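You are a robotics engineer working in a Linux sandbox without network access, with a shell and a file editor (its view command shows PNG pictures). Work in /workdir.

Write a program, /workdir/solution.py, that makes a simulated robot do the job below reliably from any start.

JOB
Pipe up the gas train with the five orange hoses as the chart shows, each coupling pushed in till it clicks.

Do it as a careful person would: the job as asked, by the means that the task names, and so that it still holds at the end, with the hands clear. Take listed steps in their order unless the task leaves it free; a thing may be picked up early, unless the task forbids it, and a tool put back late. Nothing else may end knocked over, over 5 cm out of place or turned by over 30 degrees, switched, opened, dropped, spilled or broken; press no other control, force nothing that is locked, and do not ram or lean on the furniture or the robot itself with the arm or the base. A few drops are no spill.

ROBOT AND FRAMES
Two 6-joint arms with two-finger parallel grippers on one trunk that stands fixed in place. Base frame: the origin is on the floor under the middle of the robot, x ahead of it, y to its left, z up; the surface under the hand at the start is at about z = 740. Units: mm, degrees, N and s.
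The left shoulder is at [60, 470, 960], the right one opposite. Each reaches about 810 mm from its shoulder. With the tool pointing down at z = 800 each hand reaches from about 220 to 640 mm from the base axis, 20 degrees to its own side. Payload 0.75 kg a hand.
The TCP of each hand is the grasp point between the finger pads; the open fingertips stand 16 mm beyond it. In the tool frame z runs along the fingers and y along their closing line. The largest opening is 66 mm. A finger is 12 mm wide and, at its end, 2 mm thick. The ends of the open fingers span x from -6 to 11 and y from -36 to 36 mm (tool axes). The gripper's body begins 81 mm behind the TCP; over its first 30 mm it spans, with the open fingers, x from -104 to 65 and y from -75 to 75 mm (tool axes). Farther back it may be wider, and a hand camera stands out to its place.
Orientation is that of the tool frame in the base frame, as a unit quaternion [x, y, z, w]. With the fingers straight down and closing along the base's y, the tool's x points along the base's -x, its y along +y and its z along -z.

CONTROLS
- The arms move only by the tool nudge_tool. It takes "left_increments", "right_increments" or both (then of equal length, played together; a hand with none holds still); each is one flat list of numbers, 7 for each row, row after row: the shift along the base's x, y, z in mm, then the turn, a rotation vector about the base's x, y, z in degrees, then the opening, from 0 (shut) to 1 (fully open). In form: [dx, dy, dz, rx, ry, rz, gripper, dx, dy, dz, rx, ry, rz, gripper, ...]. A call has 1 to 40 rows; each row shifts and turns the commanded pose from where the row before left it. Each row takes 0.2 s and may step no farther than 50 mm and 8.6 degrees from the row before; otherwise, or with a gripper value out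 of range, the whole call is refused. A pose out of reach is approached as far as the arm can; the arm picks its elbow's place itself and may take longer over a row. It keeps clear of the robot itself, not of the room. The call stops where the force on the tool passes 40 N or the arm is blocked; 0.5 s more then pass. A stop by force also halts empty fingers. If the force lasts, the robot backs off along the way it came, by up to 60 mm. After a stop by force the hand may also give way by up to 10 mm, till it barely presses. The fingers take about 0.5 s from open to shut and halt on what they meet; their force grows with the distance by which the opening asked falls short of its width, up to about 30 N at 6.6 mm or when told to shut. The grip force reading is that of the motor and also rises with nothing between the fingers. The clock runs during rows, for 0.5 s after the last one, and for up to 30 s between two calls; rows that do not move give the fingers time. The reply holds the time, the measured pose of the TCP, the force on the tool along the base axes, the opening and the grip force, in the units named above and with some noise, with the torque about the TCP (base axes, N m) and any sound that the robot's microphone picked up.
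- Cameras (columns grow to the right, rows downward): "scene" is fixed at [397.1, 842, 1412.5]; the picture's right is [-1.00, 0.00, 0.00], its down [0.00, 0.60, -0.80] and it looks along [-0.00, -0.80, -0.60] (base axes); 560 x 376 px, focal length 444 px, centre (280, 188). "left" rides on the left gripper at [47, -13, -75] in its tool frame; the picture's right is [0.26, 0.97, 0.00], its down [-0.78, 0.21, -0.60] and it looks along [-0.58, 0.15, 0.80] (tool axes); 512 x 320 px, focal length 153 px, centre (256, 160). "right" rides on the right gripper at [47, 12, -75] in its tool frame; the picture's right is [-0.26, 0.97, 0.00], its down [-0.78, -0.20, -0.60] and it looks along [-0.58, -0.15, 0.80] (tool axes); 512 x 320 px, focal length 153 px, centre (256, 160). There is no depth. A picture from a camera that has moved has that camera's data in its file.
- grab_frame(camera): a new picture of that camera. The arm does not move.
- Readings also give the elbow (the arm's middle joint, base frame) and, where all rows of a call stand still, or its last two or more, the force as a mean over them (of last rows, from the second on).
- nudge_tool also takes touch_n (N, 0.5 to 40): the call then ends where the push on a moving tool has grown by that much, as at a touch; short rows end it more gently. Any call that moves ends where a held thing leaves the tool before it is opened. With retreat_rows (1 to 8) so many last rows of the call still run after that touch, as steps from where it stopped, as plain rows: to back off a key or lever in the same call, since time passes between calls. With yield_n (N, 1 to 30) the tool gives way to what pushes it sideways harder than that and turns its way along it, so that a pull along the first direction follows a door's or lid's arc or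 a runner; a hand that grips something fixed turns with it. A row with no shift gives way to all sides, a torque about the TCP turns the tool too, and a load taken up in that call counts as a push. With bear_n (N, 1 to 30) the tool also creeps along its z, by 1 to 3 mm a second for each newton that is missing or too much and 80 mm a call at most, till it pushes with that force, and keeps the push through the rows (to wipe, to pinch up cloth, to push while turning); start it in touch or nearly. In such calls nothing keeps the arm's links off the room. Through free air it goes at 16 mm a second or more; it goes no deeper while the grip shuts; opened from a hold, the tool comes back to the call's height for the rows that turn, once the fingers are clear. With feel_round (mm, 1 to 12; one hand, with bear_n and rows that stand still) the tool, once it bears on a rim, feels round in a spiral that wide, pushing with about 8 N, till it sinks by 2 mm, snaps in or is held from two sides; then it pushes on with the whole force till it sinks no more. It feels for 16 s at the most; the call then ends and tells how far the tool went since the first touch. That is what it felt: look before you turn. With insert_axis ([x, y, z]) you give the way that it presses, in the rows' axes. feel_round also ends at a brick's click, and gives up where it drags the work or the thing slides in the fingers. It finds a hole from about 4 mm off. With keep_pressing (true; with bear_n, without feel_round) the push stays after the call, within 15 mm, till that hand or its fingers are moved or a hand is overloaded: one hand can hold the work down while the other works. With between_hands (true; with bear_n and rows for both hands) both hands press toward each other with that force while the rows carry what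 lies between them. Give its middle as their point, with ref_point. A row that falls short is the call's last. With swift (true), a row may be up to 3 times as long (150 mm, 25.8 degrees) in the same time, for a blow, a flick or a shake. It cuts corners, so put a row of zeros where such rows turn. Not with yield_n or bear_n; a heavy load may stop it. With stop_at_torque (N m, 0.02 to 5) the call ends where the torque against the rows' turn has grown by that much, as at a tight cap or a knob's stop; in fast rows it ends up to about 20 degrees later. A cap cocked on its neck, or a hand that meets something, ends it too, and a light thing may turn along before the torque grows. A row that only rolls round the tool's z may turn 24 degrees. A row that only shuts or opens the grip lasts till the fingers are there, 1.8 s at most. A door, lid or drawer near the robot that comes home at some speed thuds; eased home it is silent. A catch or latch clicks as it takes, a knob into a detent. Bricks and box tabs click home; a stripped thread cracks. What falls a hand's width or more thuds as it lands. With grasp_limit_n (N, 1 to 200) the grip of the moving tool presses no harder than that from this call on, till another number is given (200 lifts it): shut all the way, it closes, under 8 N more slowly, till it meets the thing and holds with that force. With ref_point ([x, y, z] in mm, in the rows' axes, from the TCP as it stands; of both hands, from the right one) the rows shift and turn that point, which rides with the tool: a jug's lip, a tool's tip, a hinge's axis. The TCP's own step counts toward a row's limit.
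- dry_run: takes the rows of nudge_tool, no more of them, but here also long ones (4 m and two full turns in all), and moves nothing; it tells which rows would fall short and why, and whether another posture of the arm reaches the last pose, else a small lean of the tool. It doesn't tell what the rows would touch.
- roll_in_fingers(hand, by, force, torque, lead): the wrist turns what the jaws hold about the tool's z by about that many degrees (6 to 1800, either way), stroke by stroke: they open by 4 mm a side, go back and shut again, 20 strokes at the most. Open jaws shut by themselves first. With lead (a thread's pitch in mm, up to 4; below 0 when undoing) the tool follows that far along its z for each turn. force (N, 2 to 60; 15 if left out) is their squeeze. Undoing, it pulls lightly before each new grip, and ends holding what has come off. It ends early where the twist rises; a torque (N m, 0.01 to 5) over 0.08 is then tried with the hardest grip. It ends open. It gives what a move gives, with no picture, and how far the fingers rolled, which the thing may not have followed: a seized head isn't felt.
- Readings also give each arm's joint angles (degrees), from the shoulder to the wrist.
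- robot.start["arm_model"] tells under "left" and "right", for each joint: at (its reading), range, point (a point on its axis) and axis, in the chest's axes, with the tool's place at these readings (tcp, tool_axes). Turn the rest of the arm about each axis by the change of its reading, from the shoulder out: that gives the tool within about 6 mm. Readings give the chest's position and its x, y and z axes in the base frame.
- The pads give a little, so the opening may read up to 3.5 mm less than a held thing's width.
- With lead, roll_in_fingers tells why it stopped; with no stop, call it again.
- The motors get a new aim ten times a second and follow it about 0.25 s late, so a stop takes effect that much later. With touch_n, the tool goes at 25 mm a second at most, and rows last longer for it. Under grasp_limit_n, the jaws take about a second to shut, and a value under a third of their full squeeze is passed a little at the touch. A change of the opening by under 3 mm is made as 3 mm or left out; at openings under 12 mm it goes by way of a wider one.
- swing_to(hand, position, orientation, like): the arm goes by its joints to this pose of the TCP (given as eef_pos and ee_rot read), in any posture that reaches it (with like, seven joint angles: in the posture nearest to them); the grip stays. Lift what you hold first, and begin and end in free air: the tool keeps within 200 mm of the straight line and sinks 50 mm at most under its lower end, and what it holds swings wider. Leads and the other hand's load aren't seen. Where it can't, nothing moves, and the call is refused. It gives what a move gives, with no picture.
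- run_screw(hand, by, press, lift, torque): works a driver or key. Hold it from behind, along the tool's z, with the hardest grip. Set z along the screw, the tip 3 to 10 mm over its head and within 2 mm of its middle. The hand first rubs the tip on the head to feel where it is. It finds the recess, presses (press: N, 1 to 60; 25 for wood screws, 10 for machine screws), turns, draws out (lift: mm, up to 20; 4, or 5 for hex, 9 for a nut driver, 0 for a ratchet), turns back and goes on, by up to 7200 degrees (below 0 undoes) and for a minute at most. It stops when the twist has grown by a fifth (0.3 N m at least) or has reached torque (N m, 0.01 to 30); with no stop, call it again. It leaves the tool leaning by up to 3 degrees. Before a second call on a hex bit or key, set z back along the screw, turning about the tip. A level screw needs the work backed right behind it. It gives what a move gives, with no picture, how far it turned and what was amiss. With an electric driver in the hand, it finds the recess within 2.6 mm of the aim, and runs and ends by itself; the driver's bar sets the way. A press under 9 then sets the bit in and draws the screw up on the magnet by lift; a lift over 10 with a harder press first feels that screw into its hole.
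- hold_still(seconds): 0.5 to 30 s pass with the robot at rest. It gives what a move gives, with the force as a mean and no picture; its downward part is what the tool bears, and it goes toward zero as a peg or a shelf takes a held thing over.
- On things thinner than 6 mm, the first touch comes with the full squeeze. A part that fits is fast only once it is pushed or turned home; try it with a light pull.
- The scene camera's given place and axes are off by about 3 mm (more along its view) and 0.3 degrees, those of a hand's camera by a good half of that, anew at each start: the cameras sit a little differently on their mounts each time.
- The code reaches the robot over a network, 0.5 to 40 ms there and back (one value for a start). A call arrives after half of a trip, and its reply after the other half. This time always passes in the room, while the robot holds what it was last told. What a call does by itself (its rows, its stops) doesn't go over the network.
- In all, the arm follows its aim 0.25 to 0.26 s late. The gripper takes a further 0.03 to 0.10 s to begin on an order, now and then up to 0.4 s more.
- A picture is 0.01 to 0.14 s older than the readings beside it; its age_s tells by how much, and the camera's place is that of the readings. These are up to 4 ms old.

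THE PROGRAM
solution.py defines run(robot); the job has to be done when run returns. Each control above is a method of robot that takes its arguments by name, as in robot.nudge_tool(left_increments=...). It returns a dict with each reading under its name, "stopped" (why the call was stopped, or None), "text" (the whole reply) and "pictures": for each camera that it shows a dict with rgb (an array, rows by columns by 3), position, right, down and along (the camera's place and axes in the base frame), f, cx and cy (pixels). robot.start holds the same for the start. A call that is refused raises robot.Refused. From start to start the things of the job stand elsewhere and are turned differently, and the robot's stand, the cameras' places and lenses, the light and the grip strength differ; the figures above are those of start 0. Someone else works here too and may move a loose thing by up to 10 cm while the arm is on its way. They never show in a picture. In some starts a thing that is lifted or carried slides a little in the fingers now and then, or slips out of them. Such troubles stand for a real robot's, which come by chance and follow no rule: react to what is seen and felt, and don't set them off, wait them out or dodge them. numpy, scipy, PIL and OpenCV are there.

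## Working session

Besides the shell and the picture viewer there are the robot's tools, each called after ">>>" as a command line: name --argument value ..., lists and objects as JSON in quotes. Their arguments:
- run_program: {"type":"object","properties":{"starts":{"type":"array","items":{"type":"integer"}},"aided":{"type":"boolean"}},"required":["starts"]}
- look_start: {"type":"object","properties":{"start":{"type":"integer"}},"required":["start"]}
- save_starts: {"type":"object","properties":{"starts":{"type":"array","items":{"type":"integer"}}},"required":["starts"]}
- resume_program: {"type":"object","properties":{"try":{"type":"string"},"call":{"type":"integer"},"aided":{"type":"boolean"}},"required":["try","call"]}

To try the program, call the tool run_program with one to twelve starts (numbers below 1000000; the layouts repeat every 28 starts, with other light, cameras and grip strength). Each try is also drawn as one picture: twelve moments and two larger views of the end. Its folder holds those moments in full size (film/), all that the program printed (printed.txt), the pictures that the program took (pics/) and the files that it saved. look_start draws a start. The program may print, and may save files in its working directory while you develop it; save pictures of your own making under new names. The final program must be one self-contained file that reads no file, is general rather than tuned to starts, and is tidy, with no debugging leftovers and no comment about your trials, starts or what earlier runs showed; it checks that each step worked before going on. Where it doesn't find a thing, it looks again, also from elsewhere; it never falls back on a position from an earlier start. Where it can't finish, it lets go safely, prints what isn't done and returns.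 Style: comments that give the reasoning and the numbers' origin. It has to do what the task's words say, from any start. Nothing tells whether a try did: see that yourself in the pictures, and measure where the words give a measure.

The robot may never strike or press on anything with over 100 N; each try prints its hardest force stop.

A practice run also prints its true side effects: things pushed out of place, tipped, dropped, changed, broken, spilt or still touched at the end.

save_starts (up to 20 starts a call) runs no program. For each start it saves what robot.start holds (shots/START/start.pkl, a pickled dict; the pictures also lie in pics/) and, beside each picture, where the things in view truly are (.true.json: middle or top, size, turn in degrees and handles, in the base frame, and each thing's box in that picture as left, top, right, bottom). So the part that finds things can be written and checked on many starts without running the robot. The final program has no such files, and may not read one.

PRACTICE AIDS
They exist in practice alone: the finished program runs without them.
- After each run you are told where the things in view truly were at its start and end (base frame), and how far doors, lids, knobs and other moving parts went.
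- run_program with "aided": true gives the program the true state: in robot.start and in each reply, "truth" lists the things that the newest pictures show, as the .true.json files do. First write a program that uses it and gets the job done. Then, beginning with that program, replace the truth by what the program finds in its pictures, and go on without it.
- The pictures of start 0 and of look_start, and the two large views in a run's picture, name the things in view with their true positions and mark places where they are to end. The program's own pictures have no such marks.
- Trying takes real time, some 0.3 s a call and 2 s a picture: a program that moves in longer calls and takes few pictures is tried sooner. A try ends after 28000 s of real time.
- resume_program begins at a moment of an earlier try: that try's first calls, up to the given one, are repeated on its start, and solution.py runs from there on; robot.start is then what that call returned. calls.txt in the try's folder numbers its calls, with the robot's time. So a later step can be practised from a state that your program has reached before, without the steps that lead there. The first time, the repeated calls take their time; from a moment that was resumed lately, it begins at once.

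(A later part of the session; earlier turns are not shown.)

View /workdir/tmp/a.png

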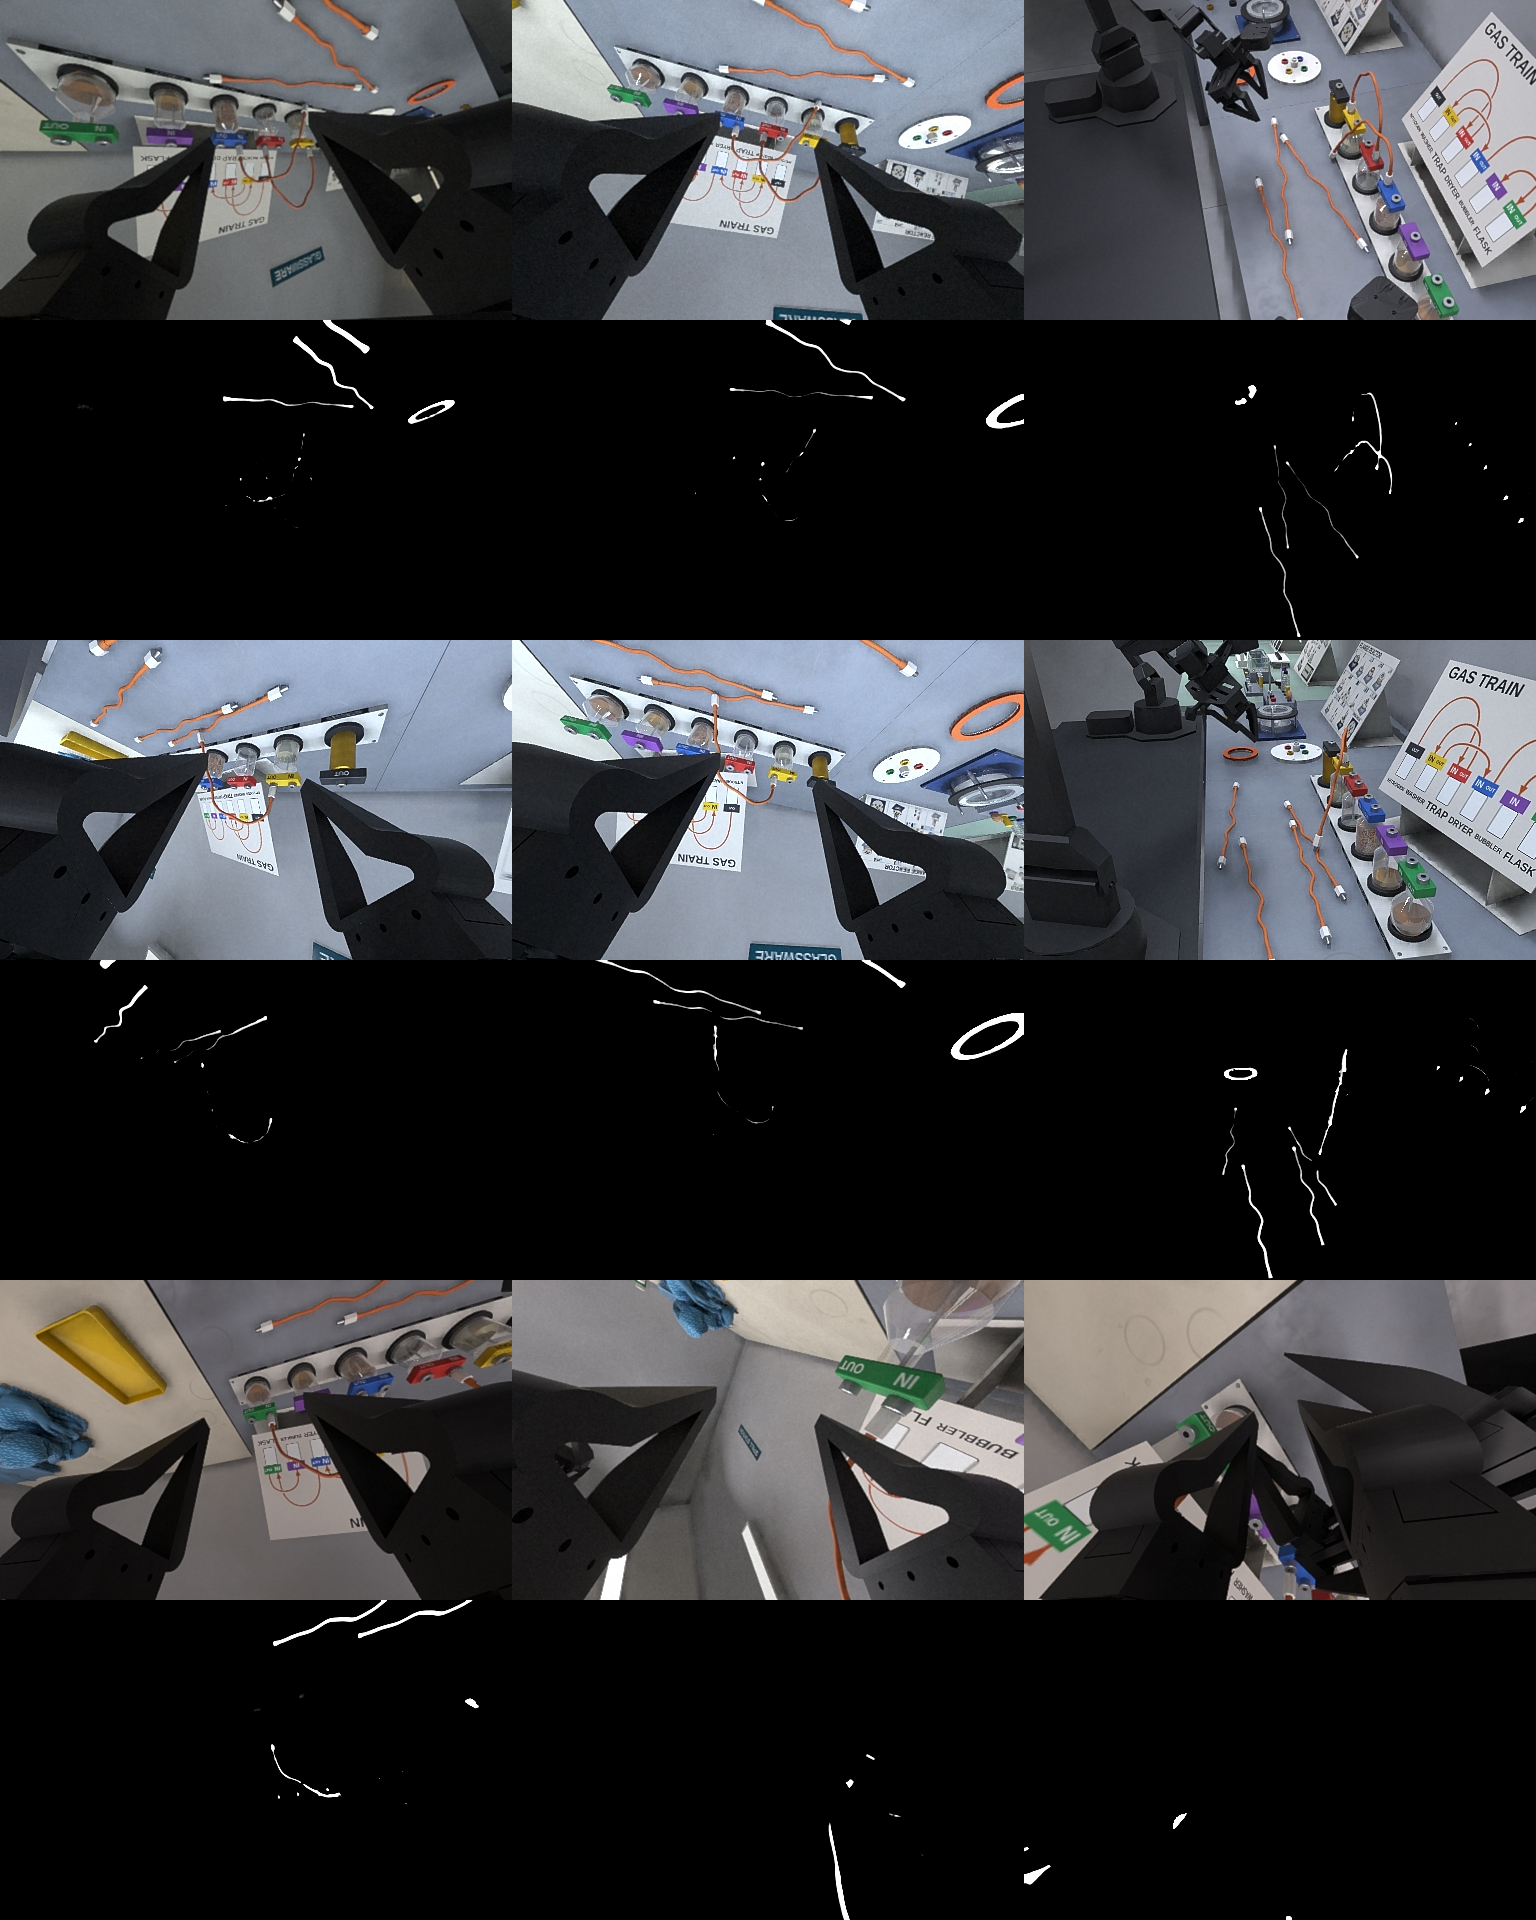

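```bash
cd /workdir; wc -l src/*.py dev/tap.py; cat mk.sh; cat src/a_kin.py src/b_see.py
```

```text
  136 src/a_kin.py
  367 src/b_see.py
  248 src/c_find.py
  160 src/d_arm.py
  279 src/e_plan.py
  103 src/f_job.py
  221 src/g_plug.py
  110 src/h_job.py
   62 dev/tap.py
 1686 total
#!/bin/bash
# usage: mk.sh [experiment]   -> dev build
cat src/*.py $1 dev/tap.py > solution.py; python -m py_compile solution.py && rm -rf __pycache__
"""Pipe up the gas train: five hoses, ten push-in couplings.

Units are mm, N and radians (degrees where a name or a call says so). "World" is the base frame
as pinned to the rack by the hand cameras; "read" poses are those that the motors report.
"""
from itertools import combinations
from typing import NamedTuple

import cv2
import numpy as np
from scipy.optimize import linear_sum_assignment
from scipy.spatial.transform import Rotation

UP = np.array([0., 0., 1.])
DEG = np.pi / 180
norm = np.linalg.norm


def unit(v):
    return v / np.maximum(norm(v, axis=-1, keepdims=True), 1e-9)


def turn(rotvec):
    return Rotation.from_rotvec(rotvec).as_matrix()


def turn_of(matrix):
    return Rotation.from_matrix(matrix).as_rotvec()


def heading(azimuth):
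    return np.array([np.cos(azimuth), np.sin(azimuth), 0.])


def azimuth_of(v):
    return np.arctan2(v[1], v[0])


def wrapped(angle):
    return (angle + np.pi) % (2 * np.pi) - np.pi


def level(v):
    return unit(v * [1, 1, 0])


def about(axis, angle):
    """Rotation matrices about the y (1) or z (2) axis, for any array of angles."""
    i, j = (axis + 1) % 3, (axis + 2) % 3
    m = np.zeros(np.shape(angle) + (3, 3))
    m[..., axis, axis] = 1
    m[..., i, i] = m[..., j, j] = np.cos(angle)
    m[..., j, i] = np.sin(angle)
    m[..., i, j] = -m[..., j, i]
    return m


def pointing(azimuth, pitch):
    """Tool axes with the fingers raised by pitch from straight down, toward the azimuth."""
    return about(2, azimuth) @ about(1, np.pi - pitch)


# ---------------------------------------------------------------- kinematics

# Link lengths and joint ranges (less a margin) as robot.start["arm_model"] gives them.
SHOULDER = {"left": np.array([60., 470., 960.]), "right": np.array([60., -470., 960.])}
OUTWARD = {"left": 1, "right": -1}
UPPER_ARM, CRANK, FOREARM, HAND = np.hypot(60, 300), np.arctan2(60, 300), 300., 199.8
JOINT_LOW = np.array([-170, -100, 6, -170, -100, -170]) * DEG
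JOINT_HIGH = np.array([170, 66, 172, 170, 120, 170]) * DEG
JOINT_SIGN = {"left": np.array([-1, 1, 1, -1, 1, -1]), "right": np.ones(6)}
LEVER = np.array([500., 500., 400., 130., 200., 40.])  # mm at the TCP for a radian of each joint


def chain(side, q):
    """Elbow, wrist, TCP, tool axes and the six joint axes, for joint angles of shape (..., 6)."""
    q = np.moveaxis(np.asarray(q), -1, 0)
    waist = about(2, q[0])
    elbow = SHOULDER[side] + (waist @ about(1, q[1] + CRANK))[..., 2] * UPPER_ARM
    fore = waist @ about(1, q[1] + q[2])
    wrist = elbow + fore[..., 2] * FOREARM
    rolled = fore @ about(2, q[3])
    tool = rolled @ about(1, q[4]) @ about(2, q[5])
    axes = [waist[..., 2], waist[..., 1], waist[..., 1], fore[..., 2], rolled[..., 1], tool[..., 2]]
    return elbow, wrist, wrist + tool[..., 2] * HAND, tool, axes


def forward(side, q):
    return chain(side, q)[2:4]


def jacobian(side, q, point=None):
    """Shift of a point on the tool (the TCP if none) and the tool's turn, for each joint."""
    elbow, wrist, tcp, _, axes = chain(side, q)
    pivots = np.array([SHOULDER[side], SHOULDER[side], elbow, wrist, wrist, wrist])
    axes = np.array(axes)
    return np.c_[np.cross(axes, (tcp if point is None else point) - pivots), axes].T


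def inverse(side, tcp, tool):
    """All joint solutions within range, elbow up: the wrist may be flipped either way."""
    reach = tcp - tool[:, 2] * HAND - SHOULDER[side]
    span = norm(reach)
    if not 120 < span < UPPER_ARM + FOREARM - 6:
        return []
    waist, lean = np.arctan2(reach[1], reach[0]), np.arctan2(np.hypot(*reach[:2]), reach[2])
    upper = lean - np.arccos((UPPER_ARM**2 + span**2 - FOREARM**2) / (2 * UPPER_ARM * span))
    fore = lean + np.arccos((FOREARM**2 + span**2 - UPPER_ARM**2) / (2 * FOREARM * span))
    m = (about(2, waist) @ about(1, fore)).T @ tool
    found = [np.array([waist, upper - CRANK, fore - upper + CRANK, np.arctan2(s * m[1, 2], s * m[0, 2]),
                       s * np.arccos(np.clip(m[2, 2], -1, 1)), np.arctan2(s * m[2, 1], -s * m[2, 0])])
             for s in (1, -1)]
    return [q for q in found if (q > JOINT_LOW).all() and (q < JOINT_HIGH).all()]


def follow(side, q, goal, tool, stiffness=8., point=np.zeros(3)):
    """Joint angles near q that bring a point of the tool to the goal, with these tool axes.
    Damped, so that a straight wrist does not spin for a small turn; the position counts most."""
    start, weight = q, np.array([1, 1, 1, 60, 60, 60.])
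    for _ in range(4):
        tcp, axes = forward(side, q)
        miss = np.r_[goal - tcp - axes @ point, turn_of(tool @ axes.T)] * weight
        jac = jacobian(side, q, tcp + axes @ point) * weight[:, None]
        step = np.linalg.solve(jac.T @ jac + stiffness**2 * np.eye(6), jac.T @ miss + stiffness**2 * (start - q))
        q = np.clip(q + step, JOINT_LOW, JOINT_HIGH)
    return q


def line(side, q, goal, tool=None, point=np.zeros(3)):
    """A joint path from q on which a point of the tool goes straight to the goal."""
    tcp, axes = forward(side, q)
    start, spin = tcp + axes @ point, np.zeros(3) if tool is None else turn_of(tool @ axes.T)
    count, path = int(max(norm(goal - start) / 15, norm(spin) / (5 * DEG))) + 1, [q]
    for share in np.arange(1, count + 1) / count:
        path.append(follow(side, path[-1], start + share * (goal - start), turn(share * spin) @ axes, point=point))
    return np.array(path[1:])


# ---------------------------------------------------------------- the things of the job

# The rack, measured in the pictures. Its frame: y along the row of vessels, x away from the
# robot, origin on the floor under its middle.
TABLE, SOCKET_TOP, PITCH = 740., 866., 115.
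HEAD_HALF, HEAD_BEVEL = np.array([16., 37., 9.1]), 2.5
RING_RADIUS, RING_HEIGHT, BORE_RADIUS = 9.35, 10., 3.5
VESSELS = ["NITROGEN", "WASHER", "TRAP", "DRYER", "BUBBLER", "FLASK"]  # from +y to -y
# Hue, its tolerance and the least saturation of each vessel's head; the first is black.
HEAD_COLOURS = [None, (49, 10, .55), (358, 11, .45), (218, 16, .5), (275, 22, .35), (138, 28, .35)]
HEADS = np.array([[0, (2.5 - k) * PITCH, SOCKET_TOP - RING_HEIGHT - HEAD_HALF[2]] for k in range(6)])
PORTS = {f"{VESSELS[k]} {name}": np.array([0, HEADS[k, 1] + offset, SOCKET_TOP])
         for k, pairs in enumerate([[("OUT", 0)]] + [[("IN", 22), ("OUT", -22)]] * 3
                                   + [[("IN", 0)], [("IN", 22), ("OUT", -22)]])
         for name, offset in pairs}

# A coupling. Its frame: origin in the middle of the white hex nut, z toward the stem's tip.
NUT_HALF, NUT_CORNER, NUT_FLAT = 10.9, 8.08, 7.
STEM_RADIUS, TIP = 3.3, 24.2
SLEEVE_LENGTH, SLEEVE_RADII, HOSE_RADIUS, HOSE_LENGTH = 11., (4.65, 4.02), 3.5, 320.
SPAN = HOSE_LENGTH + 2 * (SLEEVE_LENGTH + NUT_HALF)  # from nut to nut of a straight hose


# ---------------------------------------------------------------- pictures

def ramp(x, width):
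    """A soft step from 0 to 1 around x = 0."""
    return np.clip(x / width + .5, 0, 1).astype(np.float32)


class View:
    """A picture with its camera's place (eye) and axes (right, down, along as columns)."""

    def __init__(self, picture):
        self.image = picture["rgb"].astype(np.float32)
        self.size = np.array(self.image.shape[1::-1])
        self.focal, self.centre = picture["f"], np.array([picture["cx"], picture["cy"]])
        self.eye = np.array(picture["position"], float)
        self.axes = Rotation.from_matrix(np.c_[picture["right"], picture["down"], picture["along"]]).as_matrix()
        self.clear = np.ones(self.size[::-1], np.float32)  # where no finger is in the way
        smooth = cv2.GaussianBlur(self.image, (0, 0), .7) / 255
        hue, self.saturation, self.value = cv2.split(cv2.cvtColor(smooth, cv2.COLOR_RGB2HSV))
        self.red, self.pale = smooth[..., 0].copy(), smooth.min(2)
        self.orange = ramp(11 - abs(hue - 19), 3) * ramp(self.saturation - .45, .12) * (self.value > .08)
        self.heads = [ramp(.45 - self.value, .1) * ramp(.35 - self.saturation, .1)]
        for centre, spread, least in HEAD_COLOURS[1:]:
            self.heads.append(ramp(spread - abs((hue - centre + 180) % 360 - 180), 4)
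                              * ramp(self.saturation - least, .12) * (self.value > .06))

    def depth(self, points):
        return (points - self.eye) @ self.axes[:, 2]

    def project(self, points):
        local = (points - self.eye) @ self.axes
        return local[..., :2] / np.maximum(local[..., 2:], 1) * self.focal + self.centre

    def sees(self, points, border=3):
        pixels = self.project(points)
        return ((self.depth(points) > 15) & (pixels > border).all(-1) & (pixels < self.size - border).all(-1)
                & (sample(self.clear, pixels) > .5))

    def ray(self, pixels):
        flat = (np.asarray(pixels) - self.centre) / self.focal
        return unit(np.concatenate([flat, np.ones_like(flat[..., :1])], -1) @ self.axes.T)


def sample(image, pixels):
    """Image values at pixels of any shape (..., 2); zero outside the picture."""
    flat = (pixels.reshape(-1, 2) - .5).astype(np.float32)
    count = len(flat)
    flat = np.resize(flat, (count // 1024 + 1, 1024, 2))
    values = cv2.remap(image, flat, None, cv2.INTER_LINEAR)
    return values.reshape((-1,) + image.shape[2:])[:count].reshape(pixels.shape[:-1] + image.shape[2:])


class Outline:
    """Points on a model's visible edges, each with its tangent, outward direction and kind."""

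    def __init__(self):
        self.parts = []

    def add(self, points, tangent, outward, kind, shown=True):
        points = np.atleast_2d(points)
        columns = [np.broadcast_to(c, (len(points), 3)) for c in (points, tangent, outward)]
        table = np.column_stack(columns + [np.full(len(points), kind)])
        self.parts.append(table[np.broadcast_to(shown, len(points))])

    def arrays(self):
        table = np.vstack(self.parts)
        return table[:, :3], table[:, 3:6], table[:, 6:9], table[:, 9].astype(int)


def fit_edges(views, model, origin, axes, pivot, prior, schedule, x=np.zeros(6)):
    """Shift and turn (about pivot) a model till its outline lies on the pictures' edges.

    Each outline point weighs all edges within reach of it, the nearer and stronger the more; the
    schedule narrows reach and tolerance (pixels) step by step. prior is the covariance of the six
    numbers sought. Returns them, their information matrix and each kind's share of found edges.
    """
    hold = np.linalg.inv(prior)
    for reach, tolerance in schedule:
        spin = turn(x[3:])
        at, frame = pivot + x[:3] + spin @ (origin - pivot), spin @ axes
        rows = [edge_candidates(view, model, at, frame, pivot + x[:3], reach, tolerance > 2) for view in views]
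        jac, offsets, strength, kinds = [np.concatenate(column) for column in zip(*rows)]
        step = np.zeros(6)
        for _ in range(6):
            weight = strength * np.exp(-.5 * ((offsets - (jac @ step)[:, None]) / tolerance)**2)
            total = weight.sum(1)
            target = (weight * offsets).sum(1) / (total + 1e-9)
            trust = total / (total + .15) / (3 * tolerance**2)  # neighbouring points err alike
            information = jac.T @ (jac * trust[:, None])
            step = np.linalg.solve(information + hold, jac.T @ (trust * target) - hold @ x)
        x = x + step
    return x, information, kinds, np.minimum(total, 1)


def edge_candidates(view, model, origin, axes, pivot, reach, coarse):
    """For each outline point: how it moves across its edge with the model, and the places and
    strengths of the picture's edges on the line across."""
    points, tangents, outward, kinds = model.outline((view.eye - origin) @ axes, coarse)
    points = origin + points @ axes.T
    shown = view.sees(points)
    points, tangents, outward, kinds = points[shown], tangents[shown] @ axes.T, outward[shown] @ axes.T, kinds[shown]
    pixels = view.project(points)
    along = unit(view.project(points + .1 * tangents) - pixels)
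    across = along[:, ::-1] * [-1, 1]
    across *= np.sign(((view.project(points + .1 * outward) - pixels) * across).sum(1))[:, None]
    offsets = np.arange(-reach - 2, reach + 2.1, .5)
    line = pixels[:, None] + offsets[:, None] * across[:, None]
    colour = sum(sample(view.image, line + s * along[:, None]) for s in (-.8, 0, .8)) / 3
    change = colour[:, 5:-3] - colour[:, 3:-5]
    contrast = norm(change, axis=2) / (colour[:, 4:-4].mean(2) + 25)
    before, after = np.roll(contrast, 1, 1), np.roll(contrast, -1, 1)
    peak = (contrast >= before) & (contrast > after)
    peak[:, [0, -1]] = False
    places = offsets[4:-4] + peak * .25 * (after - before) / np.maximum(2 * contrast - before - after, 1e-6)
    strength = peak * model.likely(view, kinds, line, change.sum(2)) * contrast**2 / (contrast**2 + model.FAINT**2)
    normal = across @ view.axes[:, :2].T - np.outer((across * (pixels - view.centre)).sum(1) / view.focal, view.axes[:, 2])
    normal *= (view.focal / view.depth(points))[:, None]
    return np.c_[normal, np.cross(points - pivot, normal)], places, strength, kinds


class RackModel:
    """The heads' outlines (kinds 0 to 5, by head) and the socket rings."""
    RING_FOOT, BORE, RING = 10, 20, 21  # a ring's foot lies on head number kind - RING_FOOT
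    FAINT = .12  # an edge with this change of colour per pixel counts half

    def __init__(self, plugged=()):
        self.plugged = plugged

    def outline(self, eye, coarse):
        edges, inner = Outline(), HEAD_HALF - HEAD_BEVEL
        for k, centre in enumerate(HEADS):
            seen_from = eye - centre
            for axis, count in enumerate((5, 14, 4)):
                i, j = (axis + 1) % 3, (axis + 2) % 3
                for si, sj in ((1, 1), (1, -1), (-1, 1), (-1, -1)):
                    if (seen_from[i] * si > HEAD_HALF[i]) == (seen_from[j] * sj > HEAD_HALF[j]):
                        continue  # an edge is on the outline where just one of its faces shows
                    p = np.zeros((count, 3))
                    p[:, axis] = np.linspace(-1, 1, count) * (HEAD_HALF[axis] - 3.5)
                    p[:, i], p[:, j] = si * inner[i], sj * inner[j]
                    out = unit(np.cross(np.eye(3)[axis], p - seen_from))
                    out *= np.sign(out[:, i] * si + out[:, j] * sj)[:, None]
                    edges.add(centre + p + out * HEAD_BEVEL, np.eye(3)[axis], out, k)
        angles = np.arange(16) * np.pi / 8
        radial = np.c_[np.cos(angles), np.sin(angles), 0 * angles]
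        tangent = np.cross(UP, radial)
        for name, centre in ({} if coarse else PORTS).items():
            seen_from = eye - centre
            toward = level(seen_from)
            front, free = radial @ toward, name not in self.plugged
            edges.add(centre + radial * BORE_RADIUS, tangent, radial, self.BORE, free and seen_from[2] > .2 * norm(seen_from))
            edges.add(centre + radial * RING_RADIUS - UP * RING_HEIGHT, tangent, radial,
                      self.RING_FOOT + VESSELS.index(name.split()[0]), (front > .2) & (seen_from[2] > 0))
            edges.add(centre + radial * (RING_RADIUS - .3) - UP * .3, tangent, radial, self.RING,
                      (front < -.1) & (free and seen_from[2] > 0))
            sine = min(RING_RADIUS / norm(seen_from[:2]), 1)
            for s in (1, -1):
                out = s * np.cross(UP, toward) * np.sqrt(1 - sine**2) + toward * sine
                edges.add(centre + out * RING_RADIUS - np.outer([.25, .45, .65, .85], UP) * RING_HEIGHT, UP, out, self.RING)
        arrays = edges.arrays()
        shown = ~self.hidden(eye, arrays[0])
        return [a[shown] for a in arrays]

    @staticmethod
    def hidden(eye, points):
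        """Which points have a head or a ring between them and the eye."""
        sight = eye - points
        sight[abs(sight) < 1e-6] = 1e-6
        near, far = [(HEADS[:, None] + s * (HEAD_HALF - 1) - points) / sight for s in (-1, 1)]
        enter, leave = np.minimum(near, far).max(2), np.maximum(near, far).min(2)
        by_head = ((leave > enter) & (enter > 0) & (enter < 1)).any(0)
        off = points[:, :2] - np.array(list(PORTS.values()))[:, None, :2]
        length = (sight[:, :2]**2).sum(1)
        nearest = -(off * sight[:, :2]).sum(2) / length
        half = np.sqrt(np.maximum((RING_RADIUS + .7)**2 - ((off + nearest[..., None] * sight[:, :2])**2).sum(2), 0) / length)
        low, high = np.sort([(z - points[:, 2]) / sight[:, 2] for z in (SOCKET_TOP - RING_HEIGHT, SOCKET_TOP + .7)], 0)
        enter, leave = np.maximum(nearest - half, low), np.minimum(nearest + half, high)
        return by_head | ((leave > enter) & (enter > 0) & (norm(off, axis=2) > RING_RADIUS + 1)).any(0)

    def likely(self, view, kinds, line, brightening):
        """A head's edge has its colour on one side only; black, and a bore, are the darker side."""
        colour = np.zeros(line.shape[:2])
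        for k, mask in enumerate(view.heads):
            rows = (kinds == k) | (kinds == self.RING_FOOT + k)
            colour[rows] = sample(mask, line[rows])
        inside, outside, kinds = colour[:, :-8], colour[:, 8:], kinds[:, None]
        return np.select([kinds == 0, kinds < self.RING_FOOT, kinds == self.RING_FOOT, kinds < self.BORE, kinds == self.BORE],
                         [inside * (brightening > 0), inside * (1 - outside), outside * (brightening < 0),
                          outside * (1 - inside), brightening > 0], 1.)


def head_points():
    """Points on the top and front of each head, shape (6, n, 3)."""
    top = [[x, y, HEAD_HALF[2]] for x in (-12, 12) for y in (-32, -16, 0, 16, 32)]
    front = [[-HEAD_HALF[0], y, 0] for y in (-32, 0, 32)]
    return HEADS[:, None] + np.array(top + front)


def find_rack(views):
    """The rack's origin and axes that put the most heads on their colours.

    The chart's labels have the same colours but not the heads' spacing. The masks are widened by
    the 12 mm or so that an uncalibrated hand camera errs by.
    """
    step, best = 4., (-1,)
    xs, ys = np.arange(300, 801, step), np.arange(-750, 751, step)
    grid = np.stack(np.broadcast_arrays(xs[:, None], ys, SOCKET_TOP - RING_HEIGHT - 3), -1)
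    maps = np.zeros((5,) + grid.shape[:2], np.float32)
    for view in views:
        pixels, shown = view.project(grid), view.sees(grid)
        for k in range(5):
            mask = sample(view.heads[k + 1], pixels) * shown
            inside = cv2.blur(mask, (17, 9))
            maps[k] += cv2.GaussianBlur(np.clip(inside - 1.3 * cv2.blur(mask, (41, 33)), 0, .4), (0, 0), 2) / .4
    for yaw in np.arange(-30, 31, 1.5) * DEG:
        total = 0
        for k in range(5):
            dx, dy = about(2, yaw)[:2, 1] * HEADS[k + 1, 1] / step
            total = total + np.sqrt(cv2.warpAffine(maps[k], np.array([[1, 0, -dy], [0, 1, -dx]]), maps[k].shape[::-1]))
        i, j = np.unravel_index(total.argmax(), total.shape)
        best = max(best, (total[i, j], xs[i], ys[j], yaw))
    return np.array([best[1], best[2], 0.]), about(2, best[3])


def rough_turn(view, origin, axes):
    """The turn of the rack about the camera, up to 9 degrees a way, that best puts the coloured
    heads on their colours and the gaps between them off these."""
    heads = origin + head_points()[1:] @ axes.T
    around = origin + (HEADS[1:, None] + [[0, 52, 0], [0, -52, 0], [32, 0, 14], [-30, 0, -12]]) @ axes.T
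    masks = [cv2.GaussianBlur(mask, (0, 0), 2) for mask in view.heads[1:]]
    best = np.zeros(3)
    for span, step in ((9, 1.5), (1, .5)):
        ticks = np.arange(-span, span + .1, step) * DEG
        turns = best + np.stack(np.meshgrid(ticks, ticks, ticks), -1).reshape(-1, 3)
        spins, score = turn(turns).transpose(0, 2, 1), -(norm(turns, axis=1) / (15 * DEG))**2
        for mask, on, off in zip(masks, heads, around):
            for points, weight in ((on, 1), (off, -.5)):
                score += weight * sample(mask, view.project(view.eye + (points - view.eye) @ spins)).mean(1)
        best = turns[score.argmax()]
    return best


# ---------------------------------------------------------------- calibration

# One finger's hull in tool axes, y counted outward from its pad; measured from its silhouettes.
FINGER = np.array([[-6, .5, 16], [9.5, .5, 16], [9.5, 3, 16], [16, 22, -27], [20, 37, -36], [22, 38, -50],
                   [24, 36, -68], [15, 5, -68], [-20, 7, -60]])


class Calibration:
    """A Kalman filter for where the rack stands and how each arm truly sits.

    The motors' readings miss the hand by degrees, but nearly all of that is a fixed offset on each
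    joint, and the rest the camera's seat. Every picture of the rack refines these.
    State: the rack's shift and turn (6), then for each arm its joint offsets (6) and its camera's
    shift and turn in tool axes (6).
    """
    FIRST = {"left": 6, "right": 18}
    SCATTER = np.diag([.4] * 3 + [.12 * DEG] * 3)**2  # what changes from posture to posture

    def __init__(self, start):
        self.mounts = {}
        for side in self.FIRST:
            view = View(start["pictures"][side])
            tool = Rotation.from_quat(start[side + "_ee_rot"]).as_matrix()
            self.mounts[side] = (view.eye - start[side + "_eef_pos"]) @ tool, tool.T @ view.axes
        self.begin(np.zeros(3), np.eye(3))

    def begin(self, origin, axes):
        self.guess, self.state = (origin, axes), np.zeros(30)
        arm = [*np.array([.7, .5, .5, 2.5, 2.5, 2.5]) * DEG, 1.5, 1.5, 1.5, *[.2 * DEG] * 3]
        self.cov = np.diag([30, 30, 1.5, 1e-4, 1e-4, 4 * DEG] + arm + arm)**2

    def rack(self):
        return self.guess[0] + self.state[:3], about(2, self.state[5]) @ self.guess[1]

    def offsets(self, side):
        return self.state[self.FIRST[side]:][:6]

    def mount(self, side):
        """The camera's place and axes in tool axes."""
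        seat = self.state[self.FIRST[side] + 6:][:6]
        return self.mounts[side][0] + seat[:3], turn(seat[3:]) @ self.mounts[side][1]

    def adopt(self, view, side, q, width):
        """Note which hand took a fresh picture, at which read joint angles, and what its fingers hide."""
        tool = view.axes @ self.mounts[side][1].T
        view.side, view.q = side, follow(side, q, view.eye - tool @ self.mounts[side][0], tool, 2.)
        view.eye, view.axes = self.mount(side)
        hidden = np.zeros(view.size[::-1], np.uint8)
        for s in (1, -1):
            corners = view.project((FINGER + [0, width / 2, 0]) * [1, s, 1])
            cv2.fillConvexPoly(hidden, cv2.convexHull(corners.round().astype(np.int32)), 1)
        view.clear = 1 - hidden.astype(np.float32)
        self.place(view)

    def place(self, view):
        """Put the view's camera where the filter expects it."""
        tcp, tool = forward(view.side, view.q + self.offsets(view.side))
        eye, axes = self.mount(view.side)
        view.eye, view.axes = tcp + tool @ eye, tool @ axes

    def tool_pose(self, view):
        eye, axes = self.mount(view.side)
        tool = view.axes @ axes.T
        return view.eye - tool @ eye, tool

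    def effect(self, view):
        """How the state moves the rack as this camera sees it: shift and turn about the eye."""
        first, q = self.FIRST[view.side], view.q + self.offsets(view.side)
        effect = np.zeros((6, 30))
        effect[:, :6] = np.eye(6)
        effect[:3, 5] = np.cross(UP, view.eye - self.rack()[0])
        effect[:, first:first + 6] = -jacobian(view.side, q, view.eye)
        effect[:, first + 6:first + 12] = -np.kron(np.eye(2), forward(view.side, q)[1])
        return effect

    def update(self, view, plugged=()):
        """Fit the rack in a view, learn from it and correct the view's pose. False if not seen."""
        self.place(view)
        effect, (origin, axes) = self.effect(view), self.rack()
        expected = effect @ self.cov @ effect.T + self.SCATTER
        schedule, first = [(4, 1.5), (3, .8), (2, .5)], np.zeros(6)
        if np.trace(expected[3:, 3:]) > (1.2 * DEG)**2 or np.trace(expected[:3, :3]) > 6**2:
            first[3:] = rough_turn(view, origin, axes)
            schedule = [(14, 7), (10, 4), (8, 3)] + schedule
        else:
            schedule = [(6, 2.5)] + schedule
        x, information, kinds, found = fit_edges([view], RackModel(plugged), origin, axes, view.eye,
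                                                 expected, schedule, first)
        found = found[kinds < 6]
        hold = np.linalg.inv(expected)
        view.fit = found.mean() if len(found) else 0, len(found), x @ hold @ x
        if len(found) < 25 or found.mean() < .36 or x @ hold @ x > 40:
            return False
        gain = self.cov @ effect.T @ hold
        self.state = self.state + gain @ x
        self.cov = self.cov - gain @ (expected - np.linalg.inv(hold + information)) @ gain.T
        seen_at, seen_axes = view.eye + x[:3] + turn(x[3:]) @ (origin - view.eye), turn(x[3:]) @ axes
        origin, axes = self.rack()
        view.eye, view.axes = origin + axes @ (seen_axes.T @ (view.eye - seen_at)), axes @ seen_axes.T @ view.axes
        return True
```

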